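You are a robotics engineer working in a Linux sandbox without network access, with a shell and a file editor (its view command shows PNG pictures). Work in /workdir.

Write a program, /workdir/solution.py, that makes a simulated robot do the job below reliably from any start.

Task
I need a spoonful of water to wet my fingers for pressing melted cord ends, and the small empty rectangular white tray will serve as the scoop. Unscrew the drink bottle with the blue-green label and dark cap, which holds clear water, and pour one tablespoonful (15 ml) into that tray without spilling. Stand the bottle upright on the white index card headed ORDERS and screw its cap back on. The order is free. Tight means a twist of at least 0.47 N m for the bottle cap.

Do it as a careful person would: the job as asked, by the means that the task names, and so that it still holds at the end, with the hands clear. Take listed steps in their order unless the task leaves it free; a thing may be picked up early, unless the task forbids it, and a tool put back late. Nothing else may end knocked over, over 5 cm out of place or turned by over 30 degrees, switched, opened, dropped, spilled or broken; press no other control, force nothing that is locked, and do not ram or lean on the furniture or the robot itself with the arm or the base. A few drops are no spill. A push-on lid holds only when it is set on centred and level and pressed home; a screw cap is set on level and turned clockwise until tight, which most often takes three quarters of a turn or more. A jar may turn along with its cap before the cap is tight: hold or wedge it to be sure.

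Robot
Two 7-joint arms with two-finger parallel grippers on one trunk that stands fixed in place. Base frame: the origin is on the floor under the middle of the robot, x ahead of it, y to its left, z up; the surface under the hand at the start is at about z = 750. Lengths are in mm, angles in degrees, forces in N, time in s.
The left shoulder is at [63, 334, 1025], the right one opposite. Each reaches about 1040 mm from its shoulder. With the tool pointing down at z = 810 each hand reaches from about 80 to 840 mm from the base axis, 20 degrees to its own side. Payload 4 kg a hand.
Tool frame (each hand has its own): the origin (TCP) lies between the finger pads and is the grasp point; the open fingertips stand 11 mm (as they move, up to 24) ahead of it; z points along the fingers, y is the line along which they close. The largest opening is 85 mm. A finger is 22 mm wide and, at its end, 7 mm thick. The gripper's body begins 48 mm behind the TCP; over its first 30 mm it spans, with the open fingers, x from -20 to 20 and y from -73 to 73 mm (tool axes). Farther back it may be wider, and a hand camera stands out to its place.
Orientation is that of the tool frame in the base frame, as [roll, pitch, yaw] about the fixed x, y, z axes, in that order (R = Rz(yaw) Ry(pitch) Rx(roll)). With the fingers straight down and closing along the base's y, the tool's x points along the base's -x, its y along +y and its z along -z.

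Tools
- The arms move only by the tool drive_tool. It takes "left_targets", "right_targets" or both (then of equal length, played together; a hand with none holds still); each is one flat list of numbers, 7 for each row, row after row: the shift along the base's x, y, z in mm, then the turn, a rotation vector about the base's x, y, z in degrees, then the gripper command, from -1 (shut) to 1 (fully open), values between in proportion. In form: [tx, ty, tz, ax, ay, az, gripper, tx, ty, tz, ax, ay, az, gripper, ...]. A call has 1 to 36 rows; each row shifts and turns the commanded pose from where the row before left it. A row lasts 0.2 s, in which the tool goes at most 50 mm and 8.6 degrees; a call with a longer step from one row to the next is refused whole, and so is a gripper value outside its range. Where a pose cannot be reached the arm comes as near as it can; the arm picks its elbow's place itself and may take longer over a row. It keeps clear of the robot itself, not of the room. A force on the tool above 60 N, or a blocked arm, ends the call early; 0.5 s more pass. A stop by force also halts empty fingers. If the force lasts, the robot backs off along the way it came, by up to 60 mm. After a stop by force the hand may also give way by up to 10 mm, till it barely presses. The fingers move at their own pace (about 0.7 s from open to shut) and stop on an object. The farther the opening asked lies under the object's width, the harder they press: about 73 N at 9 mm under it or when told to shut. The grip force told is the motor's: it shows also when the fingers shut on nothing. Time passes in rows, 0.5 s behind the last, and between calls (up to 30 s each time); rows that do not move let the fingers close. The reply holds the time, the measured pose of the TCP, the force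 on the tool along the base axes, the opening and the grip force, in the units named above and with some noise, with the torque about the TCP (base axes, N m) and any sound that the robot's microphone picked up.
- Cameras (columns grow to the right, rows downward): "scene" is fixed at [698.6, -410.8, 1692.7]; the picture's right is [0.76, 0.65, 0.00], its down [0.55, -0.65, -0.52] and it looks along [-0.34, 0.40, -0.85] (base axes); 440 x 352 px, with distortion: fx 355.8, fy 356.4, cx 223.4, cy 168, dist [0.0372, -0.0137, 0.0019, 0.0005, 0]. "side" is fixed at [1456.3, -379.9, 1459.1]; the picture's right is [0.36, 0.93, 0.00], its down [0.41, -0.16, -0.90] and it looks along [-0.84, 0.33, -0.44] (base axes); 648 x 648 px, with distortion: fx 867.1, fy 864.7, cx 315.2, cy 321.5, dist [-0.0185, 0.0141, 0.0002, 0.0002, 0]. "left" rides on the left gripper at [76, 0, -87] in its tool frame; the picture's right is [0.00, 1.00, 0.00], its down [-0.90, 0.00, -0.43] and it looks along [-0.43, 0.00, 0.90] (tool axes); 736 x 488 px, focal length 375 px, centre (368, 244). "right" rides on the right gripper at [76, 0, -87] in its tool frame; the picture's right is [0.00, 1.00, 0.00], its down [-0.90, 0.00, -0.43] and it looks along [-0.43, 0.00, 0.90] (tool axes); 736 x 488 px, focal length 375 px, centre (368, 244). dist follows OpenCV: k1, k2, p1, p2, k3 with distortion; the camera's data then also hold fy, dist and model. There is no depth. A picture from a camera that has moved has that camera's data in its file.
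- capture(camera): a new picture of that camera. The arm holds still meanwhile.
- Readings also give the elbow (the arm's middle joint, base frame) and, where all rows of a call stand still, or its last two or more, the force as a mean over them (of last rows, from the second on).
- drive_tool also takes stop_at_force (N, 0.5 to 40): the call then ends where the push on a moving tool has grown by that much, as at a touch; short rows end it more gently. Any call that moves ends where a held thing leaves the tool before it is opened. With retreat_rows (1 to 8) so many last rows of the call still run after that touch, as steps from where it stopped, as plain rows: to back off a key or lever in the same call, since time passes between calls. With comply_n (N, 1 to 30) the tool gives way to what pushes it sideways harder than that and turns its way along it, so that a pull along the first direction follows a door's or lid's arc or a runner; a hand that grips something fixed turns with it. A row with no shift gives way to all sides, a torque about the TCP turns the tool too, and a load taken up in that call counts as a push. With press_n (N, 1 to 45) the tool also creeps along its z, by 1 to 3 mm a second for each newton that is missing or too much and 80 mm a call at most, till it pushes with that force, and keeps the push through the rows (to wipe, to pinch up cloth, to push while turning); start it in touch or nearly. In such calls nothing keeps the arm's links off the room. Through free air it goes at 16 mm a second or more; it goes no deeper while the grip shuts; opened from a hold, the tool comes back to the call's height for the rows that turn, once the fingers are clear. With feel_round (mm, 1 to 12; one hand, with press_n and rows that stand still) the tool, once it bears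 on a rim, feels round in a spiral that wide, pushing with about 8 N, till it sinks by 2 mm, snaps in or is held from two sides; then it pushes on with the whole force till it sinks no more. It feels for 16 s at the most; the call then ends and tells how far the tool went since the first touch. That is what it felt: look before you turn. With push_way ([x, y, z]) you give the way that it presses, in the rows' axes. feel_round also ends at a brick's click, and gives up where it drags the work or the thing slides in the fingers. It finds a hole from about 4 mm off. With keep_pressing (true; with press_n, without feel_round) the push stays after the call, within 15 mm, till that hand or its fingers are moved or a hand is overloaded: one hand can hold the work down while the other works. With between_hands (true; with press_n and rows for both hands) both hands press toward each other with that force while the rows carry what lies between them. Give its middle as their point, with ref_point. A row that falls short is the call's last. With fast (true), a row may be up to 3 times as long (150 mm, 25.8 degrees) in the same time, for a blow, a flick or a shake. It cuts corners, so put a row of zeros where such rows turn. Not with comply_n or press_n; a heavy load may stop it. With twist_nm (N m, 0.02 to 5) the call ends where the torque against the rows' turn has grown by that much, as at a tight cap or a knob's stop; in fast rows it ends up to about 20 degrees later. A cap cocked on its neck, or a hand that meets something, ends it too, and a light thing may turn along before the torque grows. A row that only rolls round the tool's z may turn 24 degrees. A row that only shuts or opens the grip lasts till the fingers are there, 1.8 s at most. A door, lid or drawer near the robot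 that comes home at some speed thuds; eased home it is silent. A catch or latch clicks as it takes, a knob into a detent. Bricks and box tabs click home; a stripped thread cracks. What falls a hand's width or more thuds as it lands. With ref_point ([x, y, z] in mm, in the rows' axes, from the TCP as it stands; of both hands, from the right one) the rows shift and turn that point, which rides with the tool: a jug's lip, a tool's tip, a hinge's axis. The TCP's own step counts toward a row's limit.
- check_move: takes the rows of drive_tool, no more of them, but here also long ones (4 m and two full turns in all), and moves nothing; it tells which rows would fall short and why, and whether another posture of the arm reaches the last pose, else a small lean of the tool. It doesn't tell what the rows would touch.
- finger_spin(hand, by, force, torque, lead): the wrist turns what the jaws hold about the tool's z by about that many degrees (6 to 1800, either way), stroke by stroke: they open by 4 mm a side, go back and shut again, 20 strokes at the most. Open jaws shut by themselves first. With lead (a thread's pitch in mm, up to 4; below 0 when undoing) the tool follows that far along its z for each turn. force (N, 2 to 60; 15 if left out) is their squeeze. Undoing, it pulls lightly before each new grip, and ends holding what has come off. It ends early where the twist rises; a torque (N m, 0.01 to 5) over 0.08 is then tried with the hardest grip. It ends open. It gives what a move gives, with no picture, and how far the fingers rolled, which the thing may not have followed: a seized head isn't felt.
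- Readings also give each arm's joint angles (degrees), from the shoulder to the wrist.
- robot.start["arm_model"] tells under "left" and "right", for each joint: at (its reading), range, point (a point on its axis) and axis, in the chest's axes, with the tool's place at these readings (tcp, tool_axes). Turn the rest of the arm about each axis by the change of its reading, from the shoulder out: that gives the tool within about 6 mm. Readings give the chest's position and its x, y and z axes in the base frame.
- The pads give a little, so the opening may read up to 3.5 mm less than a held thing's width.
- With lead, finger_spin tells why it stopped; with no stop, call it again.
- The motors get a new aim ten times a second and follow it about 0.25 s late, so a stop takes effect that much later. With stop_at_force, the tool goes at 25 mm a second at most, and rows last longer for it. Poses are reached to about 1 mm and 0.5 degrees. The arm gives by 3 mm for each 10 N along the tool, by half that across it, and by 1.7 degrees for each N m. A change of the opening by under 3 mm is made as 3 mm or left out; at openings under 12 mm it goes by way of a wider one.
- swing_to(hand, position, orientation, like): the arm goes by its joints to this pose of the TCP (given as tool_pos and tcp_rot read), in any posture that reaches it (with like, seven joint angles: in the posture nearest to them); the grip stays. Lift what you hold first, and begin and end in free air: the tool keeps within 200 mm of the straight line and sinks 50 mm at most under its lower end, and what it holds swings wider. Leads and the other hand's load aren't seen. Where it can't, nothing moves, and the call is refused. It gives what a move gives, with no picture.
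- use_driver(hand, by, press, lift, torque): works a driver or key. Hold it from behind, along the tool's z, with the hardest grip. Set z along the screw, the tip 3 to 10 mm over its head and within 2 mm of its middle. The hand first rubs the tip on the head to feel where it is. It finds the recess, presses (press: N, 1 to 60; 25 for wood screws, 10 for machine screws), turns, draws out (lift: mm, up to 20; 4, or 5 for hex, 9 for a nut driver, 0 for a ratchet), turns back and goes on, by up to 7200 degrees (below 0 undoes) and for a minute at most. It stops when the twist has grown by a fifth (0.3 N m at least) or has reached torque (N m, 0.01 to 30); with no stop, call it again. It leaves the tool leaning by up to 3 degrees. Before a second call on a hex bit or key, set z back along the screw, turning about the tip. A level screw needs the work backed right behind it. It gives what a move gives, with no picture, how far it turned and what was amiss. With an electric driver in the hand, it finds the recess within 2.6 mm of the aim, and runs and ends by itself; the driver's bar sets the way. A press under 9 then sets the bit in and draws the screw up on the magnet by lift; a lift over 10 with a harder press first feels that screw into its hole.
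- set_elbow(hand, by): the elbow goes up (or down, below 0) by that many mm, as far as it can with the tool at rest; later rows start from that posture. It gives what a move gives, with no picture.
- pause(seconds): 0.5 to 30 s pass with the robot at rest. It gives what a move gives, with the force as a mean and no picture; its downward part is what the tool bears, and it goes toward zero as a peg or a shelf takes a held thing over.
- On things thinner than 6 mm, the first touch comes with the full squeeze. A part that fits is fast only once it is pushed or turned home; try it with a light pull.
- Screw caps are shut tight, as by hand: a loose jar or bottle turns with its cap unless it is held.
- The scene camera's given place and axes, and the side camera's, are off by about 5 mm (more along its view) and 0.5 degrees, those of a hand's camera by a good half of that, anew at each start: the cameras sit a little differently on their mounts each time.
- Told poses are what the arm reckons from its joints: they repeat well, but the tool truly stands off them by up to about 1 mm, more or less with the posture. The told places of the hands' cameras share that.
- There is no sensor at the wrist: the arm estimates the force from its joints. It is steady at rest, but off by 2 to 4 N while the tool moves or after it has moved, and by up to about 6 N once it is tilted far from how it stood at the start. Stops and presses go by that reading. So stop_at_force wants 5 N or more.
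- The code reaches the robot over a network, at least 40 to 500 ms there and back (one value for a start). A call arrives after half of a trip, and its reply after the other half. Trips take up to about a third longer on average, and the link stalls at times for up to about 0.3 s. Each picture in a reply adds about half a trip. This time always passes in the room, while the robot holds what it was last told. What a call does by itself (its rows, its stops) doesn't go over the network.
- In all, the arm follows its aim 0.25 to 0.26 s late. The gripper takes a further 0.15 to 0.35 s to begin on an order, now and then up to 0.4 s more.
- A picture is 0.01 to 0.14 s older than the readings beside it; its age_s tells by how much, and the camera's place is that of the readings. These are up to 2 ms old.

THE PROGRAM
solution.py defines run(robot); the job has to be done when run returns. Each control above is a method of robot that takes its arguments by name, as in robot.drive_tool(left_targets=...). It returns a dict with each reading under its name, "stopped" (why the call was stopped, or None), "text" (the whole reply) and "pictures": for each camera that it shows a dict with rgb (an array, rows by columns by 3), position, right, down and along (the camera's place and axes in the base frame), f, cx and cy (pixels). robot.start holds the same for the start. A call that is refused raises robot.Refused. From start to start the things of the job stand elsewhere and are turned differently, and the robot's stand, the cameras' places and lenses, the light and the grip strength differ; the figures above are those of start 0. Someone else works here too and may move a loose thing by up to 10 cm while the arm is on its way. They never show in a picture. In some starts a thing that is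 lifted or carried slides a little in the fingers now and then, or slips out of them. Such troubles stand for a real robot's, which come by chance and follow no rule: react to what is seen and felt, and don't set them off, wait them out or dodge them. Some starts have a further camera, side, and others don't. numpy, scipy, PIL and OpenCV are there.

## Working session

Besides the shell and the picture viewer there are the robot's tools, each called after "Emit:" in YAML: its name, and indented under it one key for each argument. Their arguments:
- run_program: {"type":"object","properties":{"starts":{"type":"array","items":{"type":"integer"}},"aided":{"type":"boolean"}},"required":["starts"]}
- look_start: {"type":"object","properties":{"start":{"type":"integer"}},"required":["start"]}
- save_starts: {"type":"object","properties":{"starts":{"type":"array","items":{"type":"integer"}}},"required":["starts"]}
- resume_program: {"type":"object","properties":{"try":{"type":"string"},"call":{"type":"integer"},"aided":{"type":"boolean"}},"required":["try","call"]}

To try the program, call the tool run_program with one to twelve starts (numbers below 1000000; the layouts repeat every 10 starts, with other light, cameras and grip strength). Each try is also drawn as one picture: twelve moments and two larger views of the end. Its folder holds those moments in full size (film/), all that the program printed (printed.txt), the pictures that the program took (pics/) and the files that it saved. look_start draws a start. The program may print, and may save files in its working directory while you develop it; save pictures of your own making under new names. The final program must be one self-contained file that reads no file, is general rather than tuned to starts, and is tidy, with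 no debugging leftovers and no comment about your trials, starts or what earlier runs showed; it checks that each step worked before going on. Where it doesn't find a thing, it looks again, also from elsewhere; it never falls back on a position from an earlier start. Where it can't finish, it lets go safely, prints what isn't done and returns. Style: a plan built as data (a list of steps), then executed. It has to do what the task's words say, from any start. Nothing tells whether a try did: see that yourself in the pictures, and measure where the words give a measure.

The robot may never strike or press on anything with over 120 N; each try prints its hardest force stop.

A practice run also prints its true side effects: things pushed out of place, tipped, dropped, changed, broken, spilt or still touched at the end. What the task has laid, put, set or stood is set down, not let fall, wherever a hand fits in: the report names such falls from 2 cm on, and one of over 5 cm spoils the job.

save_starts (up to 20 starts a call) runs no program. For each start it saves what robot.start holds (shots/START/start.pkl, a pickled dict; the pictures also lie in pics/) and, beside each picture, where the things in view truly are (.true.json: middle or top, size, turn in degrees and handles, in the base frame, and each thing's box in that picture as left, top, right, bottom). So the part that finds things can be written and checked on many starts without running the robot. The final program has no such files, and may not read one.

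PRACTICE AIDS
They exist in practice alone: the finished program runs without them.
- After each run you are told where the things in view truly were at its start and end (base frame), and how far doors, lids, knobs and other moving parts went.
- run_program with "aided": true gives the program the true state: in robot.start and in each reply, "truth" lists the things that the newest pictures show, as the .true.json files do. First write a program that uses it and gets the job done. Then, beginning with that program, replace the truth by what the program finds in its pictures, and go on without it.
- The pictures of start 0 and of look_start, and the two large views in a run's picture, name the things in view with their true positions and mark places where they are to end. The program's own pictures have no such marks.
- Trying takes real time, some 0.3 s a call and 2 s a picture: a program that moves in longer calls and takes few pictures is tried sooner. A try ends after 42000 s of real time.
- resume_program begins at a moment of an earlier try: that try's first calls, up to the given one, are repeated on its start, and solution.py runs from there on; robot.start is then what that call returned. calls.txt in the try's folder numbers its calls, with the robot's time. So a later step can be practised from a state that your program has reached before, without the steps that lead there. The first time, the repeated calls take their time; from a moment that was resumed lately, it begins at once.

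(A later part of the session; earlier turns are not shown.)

```bash
cd /workdir && wc -l src/*.py && cat src/50_job.py
```

```text
   85 src/10_head.py
  520 src/20_see.py
  221 src/30_arm.py
  122 src/40_hands.py
   67 src/45_flow.py
  546 src/50_job.py
 1561 total
# ---------------------------------------------------------------- the job

HOLD_OPENINGS, HOLD_FORCES = (61.5, 60.2, 59.0, 58.0, 57.0), (21.0, 30.0, 38.0)
CAP_GRIP_HEIGHT, CAP_PICK_HEIGHT, LEAST_CAP_REACH = 211.0, 23.0, 12.0
CAP_CLEAR_OPENING, CAP_CARRY_OPENING, CAP_FIRM_OPENING = 62.0, 35.0, 26.0
GAUGE_BACKS, LAST_LOOK_BACK = (STAND_OFF, 130.0, 100.0), 55.0
THREAD_LEAD, TIGHT_TORQUE = 3.0, 0.75
TRAVEL_HEIGHT, LOW_LIFT, FULL_STRETCH, FARTHEST_SHIFT = 300.0, 12.0, 645.0, 130.0
PARKED = {"left": from_above((420, 430), 380, 0), "right": from_above((420, -400), 380, 0)}
CAP_SPOTS = table_grid((390, -450), (570, -40), 15).reshape(-1, 3)
MOST_ROUNDS, MOST_SIPS, MOST_SEATINGS, MOST_CARRIES = 9, 10, 5, 8


class Job:
    """The steps of the job, and what is known of the things on the table."""

    def __init__(self, robot):
        self.hands = Hands(robot)
        self.bottle = self.tray = self.card = self.cap = self.clutter = self.litter = None
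        self.azimuth = self.posture = self.grip = self.water = self.way = self.pour = None
        self.hold, self.label_errors, self.cap_error, self.cap_spots = 0, {}, 0.0, CAP_SPOTS

    # -- looking

    def survey(self):
        hands = self.hands
        views = [(hand, View(hands.state["pictures"][hand])) for hand in HANDS]
        for hand, y in (("left", 270), ("right", -130)):
            hands.swing(hand, from_above((480, y), 400, 0))
            views.append((hand, hands.look(hand)))
        for hand, y, side in (("left", 270, 1), ("right", -130, -1)):
            for pose in (from_above((400, y), 330, -88 * side), from_above((470, y - 40 * side), 420, 88 * side)):
                hands.travel(hand, pose)
                views.append((hand, hands.look(hand)))
        hands.camera_error = mounting_errors(views)
        views = [view for _, view in views]
        self.bottle, self.tray, self.card = (self.agreed(name, find, views[2:]) for name, find in
                                             (("bottle", find_bottle), ("tray", find_tray), ("card", find_card)))
        known = [(BOTTLE_BODY, self.bottle), (TRAY_BODY, self.tray), (CARD_SHAPE, self.card)]
        self.clutter, self.litter = find_clutter(views, known)

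    def agreed(self, name, find, views):
        """The place on which the views agree best; where none shows the thing, the hands search the table."""
        found = [place for place in map(find, views) if place is not None]
        if found:
            return min(found, key=lambda place: sum(np.linalg.norm(place[:2] - other[:2]) for other in found))
        for hand, other, spot in (("left", "right", (430, 280)), ("right", "left", (430, -150)), ("right", "left", (480, 50))):
            self.park(other)
            try:
                return self.locate(hand, name, find, np.array(spot))
            except Failed:
                continue
        raise Failed(f"the {name} is nowhere to be seen")

    def locate(self, hand, name, find, last, level=0.0):
        """Look for a thing from above where it last was, then at a slant from several sides.
        A place far from the last one counts only once two views show it."""
        hands, arm = self.hands, self.hands.arms[hand]
        lean = 1 if arm.stretch(last) > 430 else -1
        likely = [(last, FARTHEST_SHIFT)]
        self.rise(hand)
        for height, swerve, slant in ((410, 0, 10 * lean), (450, 0, 25 * lean), (450, 65, 28), (450, -65, 28), (500, 0, 10)):
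            try:
                hands.travel(hand, looking_at(last, level, height, arm.facing(last) + swerve, slant))
            except Failed:
                continue
            place = find(hands.look(hand))
            if place is not None:
                if any(np.linalg.norm(place[:2] - other[:2]) < within for other, within in likely):
                    return place
                likely.append((place, 8))
        raise Failed(f"the {name} is no longer to be seen")

    def locate_card(self):
        def find(view):
            return find_card(view.covered_by(placed(BOTTLE_BODY, self.bottle)))

        self.card = self.locate("left", "card", find, self.card)

    def locate_bottle(self, hand):
        self.bottle = self.locate(hand, "bottle", lambda view: find_cap(view, self.bottle, CAP_TOP, 160), self.bottle, CAP_TOP)
< truncated lines 162-306 >
...ttle) < FULL_STRETCH for arm in hands.arms.values()):
                return
            self.tray = self.locate("right", "tray", find_tray, self.tray)
            spot = self.free_spot(spots, self.bottle, BOTTLE_RADIUS + 35, self.litter)
            lift = self.lift_for(spot)
            hands.bear("left", [side_grip(place, self.azimuth, 0, lift) for place in (self.bottle, spot)], 12)
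            self.bottle, self.grip = spot, side_grip(spot, self.azimuth)
            self.set_down()
            self.locate_bottle("right")
        raise Failed("the bottle stays too far away")

    # -- the cap

    def reach_for_cap(self, hand):
        """Put the open fingers round the cap; tells whether the bottle stayed where it was."""
        hands = self.hands
        facing = hands.arms[hand].facing(self.bottle)
        hands.go(hand, from_above(self.bottle, CAP_TOP + 42, facing), 30, CAP_CLEAR_OPENING)
        if not self.bottle_is_still_there(hand):
            return False
        hands.go(hand, from_above(self.bottle, CAP_GRIP_HEIGHT, facing), 10)
        hands.trim(hand, from_above(self.bottle, CAP_GRIP_HEIGHT, facing))
        return True

    def holds_cap(self, hand):
        return abs(self.hands.read(hand, "width") - 2 * CAP_RADIUS) < 4 and self.hands.read(hand, "gripper_force") > 8

    def unscrew(self):
        hands = self.hands
        for force in HOLD_FORCES:
            if hands.read("left", "gripper_force") < force - 4:
                self.squeeze(force)
            if self.reach_for_cap("right"):
                outcome = hands.spin("right", by=-720, force=30, torque=2.0, lead=-THREAD_LEAD)
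                if "come off" in outcome and self.holds_cap("right"):
                    hands.opening["right"], self.cap = 0.0, self.bottle
                    return
                hands.grip("right", CAP_CLEAR_OPENING)
            self.locate_bottle("right")
        raise Failed("the cap did not come off")

    def lay_cap_down(self):
        """Carry the cap from over the neck to a spot on the right that is seen to be bare, and see where it comes to lie."""
        hands, litter = self.hands, self.litter
        spots = [spot for spot in self.cap_spots if self.room_from_bottle(spot) > 35]
        position, axes = hands.aim["right"]
        hands.bear("right", [(position + 25 * UP, axes)], 8)
        self.rise("right")
        for _ in range(4):
            self.cap = self.free_spot(spots, self.bottle - [40, 200], 90, litter)
            facing = hands.arms["right"].facing(self.cap)
            hands.travel("right", from_above(self.cap, TRAVEL_HEIGHT, facing))
            view = hands.look("right")
            if len(litter_near(view, self.cap, 46)) < 4:
                break
            litter = np.vstack([litter, litter_near(view, self.cap, 100)])
        if self.holds_cap("right") and hands.bear("right", [from_above(self.cap, CAP_PICK_HEIGHT + 17, facing)], 30):
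            hands.lower("right", 27)
        hands.grip("right", CAP_CLEAR_OPENING)
        self.locate_cap()

    def pick_up_cap(self):
        """Take the cap from the table. While it still lies there, the camera's error in its height is learnt."""
        hands = self.hands
        for _ in range(4):
            self.locate_cap()
            if self.room_from_bottle(self.cap) < 8:
                raise Failed("the cap lies too near the bottle")
            facing = hands.arms["right"].facing(self.cap)
            hands.travel("right", from_above(self.cap, TRAVEL_HEIGHT, facing))
            hands.go("right", from_above(self.cap, CAP_HEIGHT + 45, facing), 35, CAP_CLEAR_OPENING)
            place = check_cap(hands.look("right"), self.cap, CAP_HEIGHT)
            if place is not None:
                hands.go("right", from_above(place, CAP_PICK_HEIGHT, facing), 10)
                hands.trim("right", from_above(place, CAP_PICK_HEIGHT, facing))
                hands.grip("right", CAP_FIRM_OPENING)
                held = self.held_cap()
                if held is not None:
                    self.cap_error += held[0][2] - (hands.pose("right")[0][2] - TABLE)
                    return self.rise("right")
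                hands.grip("right", CAP_CLEAR_OPENING)
        raise Failed("the right hand got no hold of the cap")

    def held_cap(self):
        """The foot of the cap in the right hand, in tool axes, and its lean; or None."""
        held = cap_in_hand(self.hands.look("right"), self.hands.pose("right"))
        if held is None or not self.holds_cap("right"):
            return None
        return held[0] - [0, 0, self.cap_error], held[1]

    def seat_cap(self):
        """Set the held cap level on the neck and feel for its seat; tells whether it went down over the neck.
        It cannot do so if it has slid far up between the fingers."""
        hands = self.hands
        facing = hands.arms["right"].facing(self.bottle)
        hands.travel("right", from_above(self.bottle, TRAVEL_HEIGHT, facing))
        hands.bear("right", [from_above(self.bottle, BOTTLE_HEIGHT + 48, facing)], 20)
        held = self.held_cap()
        if held is None or held[0][2] < LEAST_CAP_REACH:
            return False
        foot, lean = held
        axes = tool_axes(facing, 90) @ turn([0, -lean, 0])
        over = at_height(self.bottle, BOTTLE_HEIGHT + 6) - axes @ foot, axes
        if not hands.bear("right", [(over[0] + 12 * UP, axes), over], 8):
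            return False
        hands.trim("right", over)
        hands.follow("right", [hands.aim["right"]] * 3, press_n=10, feel_round=5, push_way=[0, 0, -1])
        position, axes = hands.pose("right")
        foot = position + axes @ (self.held_cap() or held)[0]
        if foot[2] > TABLE + BOTTLE_HEIGHT - 4.5:
            return False
        self.bottle = foot[:2]
        return True

    def set_cap_on(self):
        """A cap that does not go over the neck is laid down and taken afresh."""
        for _ in range(MOST_SEATINGS):
            self.locate_neck()
            self.pick_up_cap()
            if self.seat_cap():
                self.cap = None
                return self.hands.grip("right", CAP_CLEAR_OPENING)
            self.lay_cap_down()
        raise Failed("the cap would not go over the neck")

    def screw_on(self):
        hands = self.hands
        for force in HOLD_FORCES:
            if hands.read("left", "gripper_force") < force - 4:
                self.squeeze(force)
            self.locate_bottle("right")
            if self.reach_for_cap("right"):
                outcome = hands.spin("right", by=900, force=30, torque=TIGHT_TORQUE, lead=THREAD_LEAD)
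                hands.grip("right", CAP_CLEAR_OPENING)
                if "rose to the torque" in outcome:
                    return
        raise Failed("the cap did not get tight")

    # -- pouring

    def ways_to_pour(self):
        hands = self.hands
        clutter = [posts(self.clutter, CLUTTER_HEIGHT), posts(self.litter, 0)]
        if self.cap is not None:
            clutter.append(posts(placed(circle(CAP_RADIUS, 0, 12), self.cap), CAP_HEIGHT))
        return plan_pours(hands.arms, hands.read("left", "joint angles"), self.grip,
                          at_height(self.bottle, 0), self.tray, np.vstack(clutter))

    def leave_room_to_pour(self):
        """Rule out the spots for the cap that lie under the best way to pour."""
        for pour, _ in self.ways_to_pour()[:1]:
            swept = pour.swept()
            self.cap_spots = [spot for spot in CAP_SPOTS if room_between(np.array([[*spot, CAP_RADIUS]]), swept) > 36]

    def can_pour(self, pour):
        hands = self.hands
        return (hands.arms["left"].track(pour.approach(95, 24), hands.read("left", "joint angles")) > 0
                and hands.can_follow("left", [pour.pose(0, 0)] + pour.approach(95, 12)))

    def watch_tray(self):
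        """Choose a way to pour, with the right hand's camera over the tray. The last way is kept if it still serves."""
        hands = self.hands
        if self.way is not None and check_tray(hands.look("right"), self.tray) is not None:
            pour = Pour(self.grip, at_height(self.bottle, 0), self.tray, *self.way)
            if self.can_pour(pour):
                return pour
        for _ in range(3):
            self.tray = self.locate("right", "tray", find_tray, self.tray)
            for pour, watch in self.ways_to_pour()[:6]:
                try:
                    self.rise("right")
                    hands.travel("right", (at_height(watch[0], TRAVEL_HEIGHT), watch[1]))
                    hands.go("right", watch, 35)
                except Failed:
                    continue
                if check_tray(hands.look("right"), self.tray) is None:
                    break
                if self.can_pour(pour):
                    self.way = pour.toward, pour.spin
                    return pour
        raise Failed("no way was found to tip the bottle over the tray")

    def tip(self, poses):
        return not self.hands.follow("left", poses) and self.holds_bottle()

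    def sip(self, peak):
        """Tip the bottle to peak for a moment, and back to where nothing flows."""
        shares = np.concatenate([smooth(7), [1, 1], 1 - smooth(6), [0, 0]])
        return self.tip([self.pour.pose(REST_TILT + (peak - REST_TILT) * s) for s in shares])

    def pour_round(self, flow):
        """Bring the bottle over the tray and pour the sips that flow asks for. Tells whether the
        bottle stayed fast in the fingers and the tray in its place; if not, the round ends at once."""
        hands = self.hands
        self.pour = self.watch_tray()
        as_gripped = hands.look("left")
        followed = (self.tip(hands.line("left", self.pour.pose(0, 0), 10))
                    and self.tip(self.pour.approach(REST_TILT, 35) + [self.pour.pose(REST_TILT)]))
        puddle = None
        for _ in range(MOST_SIPS):
            if not followed or slid_in_fingers(as_gripped, hands.look("left")):
                return False
            view = hands.look("right")
            tray = check_tray(view, self.tray)
            if tray is None:
                return False
            if puddle is None:
                puddle = Puddle(tray, view)
            else:
                flow.saw(puddle.share(view))
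            peak = flow.next_tilt()
            if peak is None:
                break
            followed = self.sip(peak)
            flow.sipped(peak)
        return True

    def stand_bottle(self):
        """Take the bottle back along the way it came, stand it up and grip it afresh."""
        hands = self.hands
        if self.pour is not None:
            way_back, self.pour = self.pour.approach(REST_TILT, 30)[::-1] + [self.pour.pose(0, 0)], None
            nearest = np.argmin([np.linalg.norm(turn_between(hands.aim["left"][1], axes)) for _, axes in way_back])
            if self.holds_bottle():
                hands.follow("left", hands.line("left", way_back[nearest], 25) + way_back[nearest + 1:])
            self.set_down()
        if not self.holds_bottle():
            raise Failed("the bottle is no longer in the left hand")

    def pour_spoonful(self):
        """Pour in rounds. After each the bottle is stood up, and its water level tells what has come out."""
        at_first = self.water
        flow = Flow(known_median(at_first, BRIM_FULL))
        for _ in range(MOST_ROUNDS):
            steady = self.pour_round(flow)
            self.stand_bottle()
            flow.gauge(known_median(at_first - self.water, flow.poured), steady)
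            if flow.gauged > SPOONFUL + OVER_BY:
                raise Failed(f"about {flow.gauged:.0f} ml came out")
            if flow.gauged > SPOONFUL - SHORT_BY:
                return
        raise Failed(f"only about {flow.gauged:.0f} ml came out")

    # -- the card

    def carry_to_card(self):
        self.park("right")
        self.leave_bottle()
        for _ in range(MOST_CARRIES):
            self.locate_card()
            self.locate_bottle("left")
            along, across = abs((self.bottle - self.card[:2]) @ turn(UP * self.card[2])[:2, :2])
            if along < 20 and across < 9:
                return
            if self.reach_for_cap("left"):
                self.carry()
        raise Failed("the bottle does not stand on the card")

    def carry(self):
        """Carry the bottle by its cap to the card. If it slips out, the hand rises clear before it opens."""
        hands, lift = self.hands, self.lift_for(self.card[:2])
        hands.grip("left", CAP_CARRY_OPENING)
        way = [from_above(place, CAP_GRIP_HEIGHT + lift, hands.arms["left"].facing(place)) for place in (self.bottle, self.card)]
        hands.bear("left", way, 14)
        if self.holds_cap("left"):
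            hands.lower("left", lift + 14)
        else:
            self.rise("left")
        hands.grip("left", CAP_CLEAR_OPENING)
        self.bottle = hands.pose("left")[0][:2]

    # -- letting go

    def clear_right_hand(self):
        hands = self.hands
        if self.cap is not None and self.holds_cap("right"):
            self.lay_cap_down()
        if hands.opening["right"] < CAP_CLEAR_OPENING:
            hands.grip("right", CAP_CLEAR_OPENING)
        self.park("right")

    def clear_left_hand(self):
        hands = self.hands
        if self.grip is not None:
            if self.holds_bottle():
                hands.lower("left", hands.pose("left")[0][2] - TABLE - GRIP_HEIGHT + 12)
            self.leave_bottle()
        elif hands.opening["left"] < CAP_CLEAR_OPENING:
            hands.lower("left", hands.pose("left")[0][2] - TABLE - CAP_GRIP_HEIGHT + 12)
            hands.grip("left", CAP_CLEAR_OPENING)
        self.park("left")


# Each step: its name, what it does, and the step without which it cannot be done.
PLAN = [
    ("find the bottle, the tray and the card", Job.survey, None),
    ("take hold of the bottle", Job.take_bottle, Job.survey),
    ("bring the cap within reach", Job.bring_within_reach, Job.take_bottle),
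    ("leave room to pour", Job.leave_room_to_pour, Job.bring_within_reach),
    ("unscrew the cap", Job.unscrew, Job.bring_within_reach),
    ("lay the cap aside", Job.lay_cap_down, Job.unscrew),
    ("pour a tablespoonful into the tray", Job.pour_spoonful, Job.lay_cap_down),
    ("stand the bottle up again", Job.stand_bottle, Job.lay_cap_down),
    ("set the cap on the neck", Job.set_cap_on, Job.stand_bottle),
    ("screw the cap tight", Job.screw_on, Job.set_cap_on),
    ("stand the bottle on the card", Job.carry_to_card, Job.screw_on),
    ("clear the right hand", Job.clear_right_hand, None),
    ("clear the left hand", Job.clear_left_hand, None),
]


def run(robot):
    job, done = Job(robot), {None}
    for name, step, needed in PLAN:
        try:
            if needed not in done:
                raise Failed("an earlier step failed")
            step(job)
            done.add(step)
        except Exception as reason:
            print(f"Not done: {name}: {reason}")
```

```bash
cd /workdir && cat src/10_head.py src/30_arm.py
```

```text
"""Pour a tablespoonful of water from the teal-labelled bottle into the white tray, screw the cap
back on and stand the bottle on the ORDERS card.

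The left hand holds the bottle, pours in short sips and gauges the water level with its camera. The
right hand handles the cap and watches the puddle in the tray. Lengths are in mm and angles in degrees.
"""
import cv2
import numpy as np
from scipy import ndimage, optimize, spatial
from scipy.spatial.transform import Rotation

TABLE = 750.0
UP = np.array([0.0, 0.0, 1.0])
CAMERA_IN_TOOL = np.array([76.0, 0.0, -87.0])

BOTTLE_HEIGHT, BOTTLE_RADIUS, MOUTH_RADIUS = 204.0, 37.0, 17.0
COLLAR_HEIGHT, COLLAR_RADIUS = 191.0, 19.4
LABEL_FOOT, LABEL_RADIUS = 94.0, 35.8
# What the bottle holds by the apparent height of the water's edge, which seems lower in the two grooves.
WATER_HEIGHTS = (20.0, 25.5, 28.9, 32.3, 45.5, 48.9, 52.3, 60.0)
WATER_ML = (84.7, 107.5, 124.9, 134.0, 188.8, 206.3, 215.4, 247.3)
CAP_HEIGHT, CAP_TOP, CAP_RADIUS = 15.0, 207.0, 20.5
TRAY_SIZE, TRAY_HEIGHT, TRAY_CORNER = (120.0, 85.0), 18.0, 12.0
CARD_SIZE = (127.0, 76.0)
CLUTTER_HEIGHT = 95.0


class Failed(Exception):
    """A step could not be done."""


# ---------------------------------------------------------------- geometry

def heading(azimuth):
    return np.array([np.cos(np.radians(azimuth)), np.sin(np.radians(azimuth)), 0.0])


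def azimuth_of(vector):
    return np.degrees(np.arctan2(vector[1], vector[0]))


def turn(rotation_vector):
    return cv2.Rodrigues(np.radians(np.asarray(rotation_vector, float)))[0]


def turn_between(start, end):
    return Rotation.from_matrix(end @ start.T).as_rotvec(degrees=True)


def tool_axes(azimuth, pitch):
    """Fingers pointing along azimuth, pitched down; at pitch 90 the camera lies toward azimuth."""
    z = heading(azimuth) * np.cos(np.radians(pitch)) - UP * np.sin(np.radians(pitch))
    y = heading(azimuth - 90)
    return np.column_stack([np.cross(y, z), y, z])


def at_height(xy, height):
    return np.array([xy[0], xy[1], TABLE + height])


def circle(radius, height, count=48):
    angle = np.linspace(0, 2 * np.pi, count, endpoint=False)
    return np.column_stack([radius * np.cos(angle), radius * np.sin(angle), np.full(count, height)])


def rounded_box(size, corner, height):
    points = []
    for k, (sx, sy) in enumerate(((1, 1), (-1, 1), (-1, -1), (1, -1))):
        middle = np.array([sx * (size[0] / 2 - corner), sy * (size[1] / 2 - corner), height])
        points += [middle + corner * heading(90 * k + a) for a in np.linspace(0, 90, 5)]
    return np.array(points)


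def evenly(ring, spacing):
    closed = np.vstack([ring, ring[:1]])
    along = np.append(0, np.cumsum(np.linalg.norm(np.diff(closed, axis=0), axis=1)))
    return np.column_stack([np.interp(np.arange(0, along[-1], spacing), along, values) for values in closed.T])


def placed(points, place):
    """Points of a thing that stands on the table at place: x, y and perhaps a yaw."""
    yaw = place[2] if len(place) > 2 else 0.0
    return points @ turn(UP * yaw).T + at_height(place, 0)


# ---------------------------------------------------------------- arms and their paths

GRIP_HEIGHT, GRIP_PITCH, STAND_OFF, SWING_RISE = 80.0, 8.0, 160.0, 240.0
CARRY_HEIGHT, POUR_HEIGHT, HAND_CLEARANCE = 30.0, 27.0, 8.0
ELBOW_LIFT = np.array([0, 0, 4, 0, 0, 0, 0])

# Balls round the hand and wrist, in tool axes: x, y, z, radius.
HAND_BALLS = np.array([[0, 37, 2, 13], [0, -37, 2, 13], [0, 46, -36, 18], [0, -46, -36, 18],
                       [0, 44, -85, 24], [0, -44, -85, 24], [0, 0, -100, 45], [-42, 0, -118, 24],
                       [78, 0, -92, 26], [62, 28, -165, 24], [62, -28, -165, 24],
                       [0, 0, -165, 48], [0, 0, -235, 46], [0, 0, -310, 58]], float)


class ArmModel:
    """The kinematics of one arm, from the description given at the start."""

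    def __init__(self, told, chest):
        self.rest = np.array(told["at"])
        self.axis = np.array(told["axis"]) / np.linalg.norm(told["axis"], axis=1)[:, None]
        self.point = np.array(told["point"]) + chest
        self.low, self.high = np.array(told["range"]).T
        self.tcp = np.array(told["tcp"]) + chest
        self.tool = Rotation.from_matrix(np.array(told["tool_axes"]).T).as_matrix()

    def facing(self, place):
        return azimuth_of(place[:2] - self.point[0, :2])

    def stretch(self, place):
        return np.linalg.norm(place[:2] - self.point[0, :2])

    def forward(self, joints):
        axes, shift, points, directions = np.eye(3), np.zeros(3), [], []
        for axis, point, change in zip(self.axis, self.point, joints - self.rest):
            points.append(axes @ point + shift)
            directions.append(axes @ axis)
            axes = axes @ turn(axis * change)
            shift = points[-1] - axes @ point
        return axes @ self.tcp + shift, axes @ self.tool, np.array(points), np.array(directions)

    def solve(self, pose, joints, comfort=0.0):
        """Joint angles near the given ones that reach pose, or None. They change as little as they can,
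        as they do in a move; with comfort, they also make for a high elbow and away from their stops."""
        joints = np.array(joints, float)
        for _ in range(40):
            position, axes, points, directions = self.forward(joints)
            miss = np.append((pose[0] - position) / 300, cv2.Rodrigues(pose[1] @ axes.T)[0])
            slopes = np.vstack([np.cross(directions, position - points).T / 300, directions.T])
            inverse = slopes.T @ np.linalg.inv(slopes @ slopes.T + 1e-4 * np.eye(6))
            off_middle = (2 * joints - self.low - self.high) / (self.high - self.low)
            away = -comfort * (off_middle ** 7 + off_middle * ELBOW_LIFT)
            change = inverse @ miss + away - inverse @ (slopes @ away)
            change /= max(1.0, abs(change).max() / 0.4)
            joints = np.clip(joints + np.degrees(change), self.low, self.high)
            if abs(change).max() < 0.01 and np.linalg.norm(miss) < 0.01:
                break
        return joints if np.linalg.norm(miss) < 0.01 else None

    def ease(self, joints):
        """How much room a posture leaves: degrees to the nearest stop, less for a low elbow or a straight wrist."""
        elbow = self.forward(joints)[2][3]
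        return min(np.min(joints - self.low), np.min(self.high - joints),
                   (elbow[2] - TABLE - 200) / 4, 2 * (abs(joints[5]) - 15))

    def posture(self, pose):
        """The easiest elbow-up joint angles for pose, or None."""
        wrist = pose[0] - 310 * pose[1][:, 2] - self.point[1]
        facing = azimuth_of(wrist) * self.axis[0, 2]
        wrists = ((0, 70),) if pose[1][2, 2] < -0.7 else ((80, -50), (0, -50), (-80, -50))
        found = [self.solve(pose, [facing, 40, 0, 100, twist, bend, roll], 0.25)
                 for twist, bend in wrists for roll in (0, -100, 100)]
        return max((q for q in found if q is not None and q[1] > -60), key=self.ease, default=None)

    def track(self, poses, joints):
        """The least ease along a path, or -1 where it cannot be followed."""
        least = self.ease(joints)
        for pose in poses:
            joints = self.solve(pose, joints)
            if joints is None:
                return -1.0
            least = min(least, self.ease(joints))
        return least


def hand_balls(pose):
    return np.column_stack([pose[0] + HAND_BALLS[:, :3] @ pose[1].T, HAND_BALLS[:, 3]])


def bottle_balls(foot, axis):
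    return np.array([[*(foot + axis * height), radius]
                     for height, radius in ((38, 39), (80, 38), (130, 38), (165, 30), (190, 22))])


def room_between(balls, others):
    gaps = np.linalg.norm(balls[:, None, :3] - others[:, :3], axis=-1) - balls[:, None, 3] - others[:, 3]
    return gaps.min()


def posts(spots, height):
    return np.column_stack([spots[:, :2], np.full(len(spots), height)])


def room_from_clutter(balls, clutter):
    """The least gap from balls to the clutter, given as posts, or to the table, which may be nearer."""
    above, radii = balls[:, 2:3] - TABLE, balls[:, 3:]
    gaps = np.hypot(spatial.distance.cdist(balls[:, :2], clutter[:, :2]), np.maximum(above - clutter[:, 2], 0)) - radii
    return min(np.min(above - radii) + 20, gaps.min(initial=np.inf))


def side_grip(bottle, azimuth, back=0.0, raised=0.0):
    return at_height(bottle, GRIP_HEIGHT + raised) - heading(azimuth) * back, tool_axes(azimuth, GRIP_PITCH)


def from_above(place, height, azimuth):
    return at_height(place, height), tool_axes(azimuth, 90)


def looking_at(place, level, height, azimuth, slant=10.0):
    """A pose whose camera, at height, sees what is at that level clear of the fingers, slanting along azimuth."""
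    axes = tool_axes(azimuth, 80 - slant)
    camera = at_height(place, height) - np.tan(np.radians(slant)) * (height - level) * heading(azimuth)
    return camera - axes @ CAMERA_IN_TOOL, axes


def smooth(count):
    return (1 - np.cos(np.linspace(0, np.pi, count + 1)[1:])) / 2


def blend(start, end, shares):
    spin = turn_between(start[1], end[1])
    return [(start[0] + (end[0] - start[0]) * s, turn(spin * s) @ start[1]) for s in shares]


def plan_grip(arm, bottle, clutter):
    """The azimuth from which the left hand takes the bottle, and its posture high above the stand-off."""
    options = []
    for azimuth in range(-110, -10, 10):
        poses = [side_grip(bottle, azimuth, back) for back in (STAND_OFF, STAND_OFF / 2, 0)]
        low = arm.posture(poses[0])
        joints = None if low is None else arm.solve(side_grip(bottle, azimuth, STAND_OFF, SWING_RISE), low)
        if joints is not None:
            room = min(room_from_clutter(hand_balls(pose), clutter) for pose in poses)
            score = min(arm.track(poses, joints), 22) + 2 * min(room, 25) - 0.1 * abs(azimuth + 75)
            options.append((score, azimuth, joints))
    if not options:
        raise Failed("the bottle is out of the left hand's reach")
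    return max(options, key=lambda option: option[0])[1:]


class Pour:
    """The poses of the hand that carries the bottle from where it stands and tips it over the tray.
    The mouth points along toward; the bottle is turned by spin about its own axis on the way."""

    def __init__(self, grip, foot, tray, toward, spin):
        self.grip, self.foot, self.toward, self.spin = grip, foot, toward, spin
        self.target = at_height(tray, 0) - 10 * heading(toward)
        self.height = POUR_HEIGHT
        balls = hand_balls(self.pose(90))
        self.height += max(0.0, TABLE + HAND_CLEARANCE - np.min(balls[:, 2] - balls[:, 3]))

    def bottle(self, tilt, share=1.0):
        """The bottle's foot and turn at a tilt, with that share of the way to the tray behind it."""
        way, rad = heading(self.toward), np.radians(tilt)
        lean = turn(np.cross(UP, way) * tilt)
        low = CARRY_HEIGHT + (self.height - CARRY_HEIGHT) * share
        foot = self.target - lean @ (BOTTLE_HEIGHT * UP + MOUTH_RADIUS * way)
        middle = (1 - share) * self.foot + share * (foot + GRIP_HEIGHT * lean[:, 2])
        foot = middle - GRIP_HEIGHT * lean[:, 2]
        foot[2] = TABLE + low + BOTTLE_RADIUS * np.sin(rad) - 150 * min(np.cos(rad), 0)
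        return foot, lean @ turn(UP * self.spin * share)

    def pose(self, tilt, share=1.0):
        foot, lean = self.bottle(tilt, share)
        return foot + lean @ (self.grip[0] - self.foot), lean @ self.grip[1]

    def approach(self, tilt, count):
        return [self.pose(tilt * s, min(1.0, s * 1.15)) for s in smooth(count)]

    def balls(self, tilt, share=1.0):
        foot, lean = self.bottle(tilt, share)
        return np.vstack([hand_balls(self.pose(tilt, share)), bottle_balls(foot, lean[:, 2])])

    def swept(self):
        return np.vstack([self.balls(92 * s, min(1.0, 1.15 * s)) for s in np.linspace(0, 1, 6)])


def watch_poses(tray, toward):
    """Poses from which the right hand's camera looks down into the tray from before the bottle's mouth."""
    for swerve in (0, -20, 20):
        for side in (90, -90):
            azimuth = toward + swerve + side
            camera = at_height(tray, 225) + 120 * heading(toward + swerve) + 50 * heading(azimuth)
            axes = tool_axes(azimuth, 90)
            yield camera - axes @ CAMERA_IN_TOOL, axes


def plan_pours(arms, joints, grip, foot, tray, clutter):
    """Ways to pour, the best first, each with the right hand's pose for watching. A hand that lies
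    across the way of pouring is preferred: with one finger over the other, a slip hardly tips the bottle."""
    options = []
    for toward in range(-195, 46, 15):
        watches = [(pose, arms["right"].posture(pose)) for pose in watch_poses(tray, toward)
                   if np.cos(np.radians(azimuth_of(pose[1][:, 0]))) > -0.75]
        watches = [(pose, q) for pose, q in watches if q is not None]
        for aside in (-82, -66, -50, -35, 35, 50, 66, 82):
            spin = (toward + aside - azimuth_of(grip[1][:, 2]) + 180) % 360 - 180
            if abs(spin) > 80 or not watches:
                continue
            pour = Pour(grip, foot, tray, toward, spin)
            swept = pour.swept()
            room = room_from_clutter(swept, clutter)
            ease = arms["left"].track(pour.approach(93, 24), joints)
            for k, (watch, q) in enumerate(watches):
                apart = room_between(hand_balls(watch), swept)
                score = (min(ease, 25) + 2 * min(room, 30) + 0.5 * min(apart, 70) + 0.5 * min(arms["right"].ease(q), 30)
                         - 0.08 * abs(spin) + abs(aside) - 0.5 * k)
                if ease > 3 and apart > 25:
                    options.append((score, pour, watch))
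    options.sort(key=lambda option: -option[0])
    return [option[1:] for option in options]
```

```bash
cd /workdir && cat src/40_hands.py
```

```text
# ---------------------------------------------------------------- driving the robot

HANDS = ("left", "right")
OPEN = 85.0
MOST_ROWS = 36


class Hands:
    """The robot's controls, in terms of poses: (position, axes) of a tool."""

    def __init__(self, robot):
        self.robot = robot
        self.state = robot.start
        chest = np.array(robot.start["chest position"])
        self.arms = {hand: ArmModel(robot.start["arm_model"][hand], chest) for hand in HANDS}
        self.aim = {hand: self.pose(hand) for hand in HANDS}
        self.opening = {hand: OPEN for hand in HANDS}
        self.camera_error = {hand: np.zeros(6) for hand in HANDS}

    def call(self, name, **arguments):
        try:
            reply = getattr(self.robot, name)(**arguments)
        except self.robot.Refused as refusal:
            raise Failed(f"{name} was refused: {refusal}") from refusal
        if "left_tool_pos" in reply:
            self.state = reply
        return reply

    def read(self, hand, name):
        return np.array(self.state[f"{hand}_{name}"], float)

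    def pose(self, hand):
        return self.read(hand, "tool_pos"), Rotation.from_euler("xyz", self.read(hand, "tcp_rot"), True).as_matrix()

    def look(self, hand):
        return View(self.call("capture", camera=hand)["pictures"][hand], self.camera_error[hand])

    def rows(self, hand, poses):
        rows, last = [], self.aim[hand]
        for pose in poses:
            rows += [*(pose[0] - last[0]), *turn_between(last[1], pose[1]), 2 * self.opening[hand] / OPEN - 1]
            last = pose
        return [float(value) for value in rows]

    def follow(self, hand, poses, **options):
        """Go through the poses, one in each row. Returns why the hand stopped early, or None."""
        for first in range(0, len(poses), MOST_ROWS):
            part = poses[first:first + MOST_ROWS]
            stopped = self.call("drive_tool", **{f"{hand}_targets": self.rows(hand, part)}, **options)["stopped"]
            here = self.pose(hand)
            astray = np.linalg.norm(here[0] - part[-1][0]) > 12 or np.linalg.norm(turn_between(here[1], part[-1][1])) > 5
            self.aim[hand] = here if stopped or astray or "press_n" in options else part[-1]
            if stopped or astray:
                return stopped or "it fell short"
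        return None

    def can_follow(self, hand, poses):
        return "short" not in self.call("check_move", **{f"{hand}_targets": self.rows(hand, poses)})["text"]

    def line(self, hand, pose, speed):
        """Rows to pose at a peak speed in mm a row."""
        start = self.aim[hand]
        effort = max(np.linalg.norm(pose[0] - start[0]) / speed,
                     np.linalg.norm(turn_between(start[1], pose[1])) / min(8, speed / 4))
        return blend(start, pose, smooth(int(1.6 * effort) + 1)) + [pose]

    def go(self, hand, pose, speed=45.0, opening=None):
        if opening is not None:
            self.opening[hand] = opening
        stopped = self.follow(hand, self.line(hand, pose, speed))
        if stopped:
            raise Failed(f"the {hand} hand did not get to {np.round(pose[0])}: {stopped}")

    def bear(self, hand, poses, speed):
        """Carry something through the poses, in straight lines. Tells whether nothing stopped the hand."""
        return not any(self.follow(hand, self.line(hand, pose, speed)) for pose in poses)

    def shift(self, hand, by, speed=45.0):
        self.go(hand, (self.aim[hand][0] + by, self.aim[hand][1]), speed)

    def trim(self, hand, pose):
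        """Take out what is left between the hand and pose."""
        for _ in range(3):
            here, aim = self.pose(hand), self.aim[hand]
            miss, twist = pose[0] - here[0], turn_between(here[1], pose[1])
            if np.linalg.norm(miss) < 0.6 and np.linalg.norm(twist) < 0.35:
                return
            self.follow(hand, blend(aim, (aim[0] + 0.8 * miss, turn(0.8 * twist) @ aim[1]), [0.5, 1, 1]))

    def lower(self, hand, by, force=6.0):
        """Sink by at most so much; tells whether something was met."""
        position, axes = self.aim[hand]
        steps = np.linspace(0, by, int(by / 1.5) + 2)[1:]
        return bool(self.follow(hand, [(position - UP * s, axes) for s in steps], stop_at_force=force))

    def grip(self, hand, opening):
        self.opening[hand] = opening
        self.follow(hand, [self.aim[hand]] * 4)

    def swing(self, hand, pose, joints=None):
        joints = self.arms[hand].posture(pose) if joints is None else joints
        if joints is None:
            raise Failed(f"{np.round(pose[0])} is out of the {hand} arm's reach")
        stopped = self.call("swing_to", hand=hand, position=pose[0].tolist(), like=joints.tolist(),
                            orientation=Rotation.from_matrix(pose[1]).as_euler("xyz", True).tolist())["stopped"]
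        self.aim[hand] = self.pose(hand)
        if stopped:
            raise Failed(f"the {hand} arm did not get to {np.round(pose[0])}: {stopped}")
        self.go(hand, pose)

    def travel(self, hand, pose):
        """Go to a pose high over the table: straight where the joints allow it, else by a swing."""
        arm, path = self.arms[hand], self.line(hand, pose, 45.0)
        if arm.track(path[::3] + [pose], self.read(hand, "joint angles")) < 10 or self.follow(hand, path):
            self.swing(hand, pose)

    def spin(self, hand, **arguments):
        reply = self.call("finger_spin", hand=hand, **arguments)
        self.aim[hand] = self.pose(hand)
        return reply["stopped"] or ""
```

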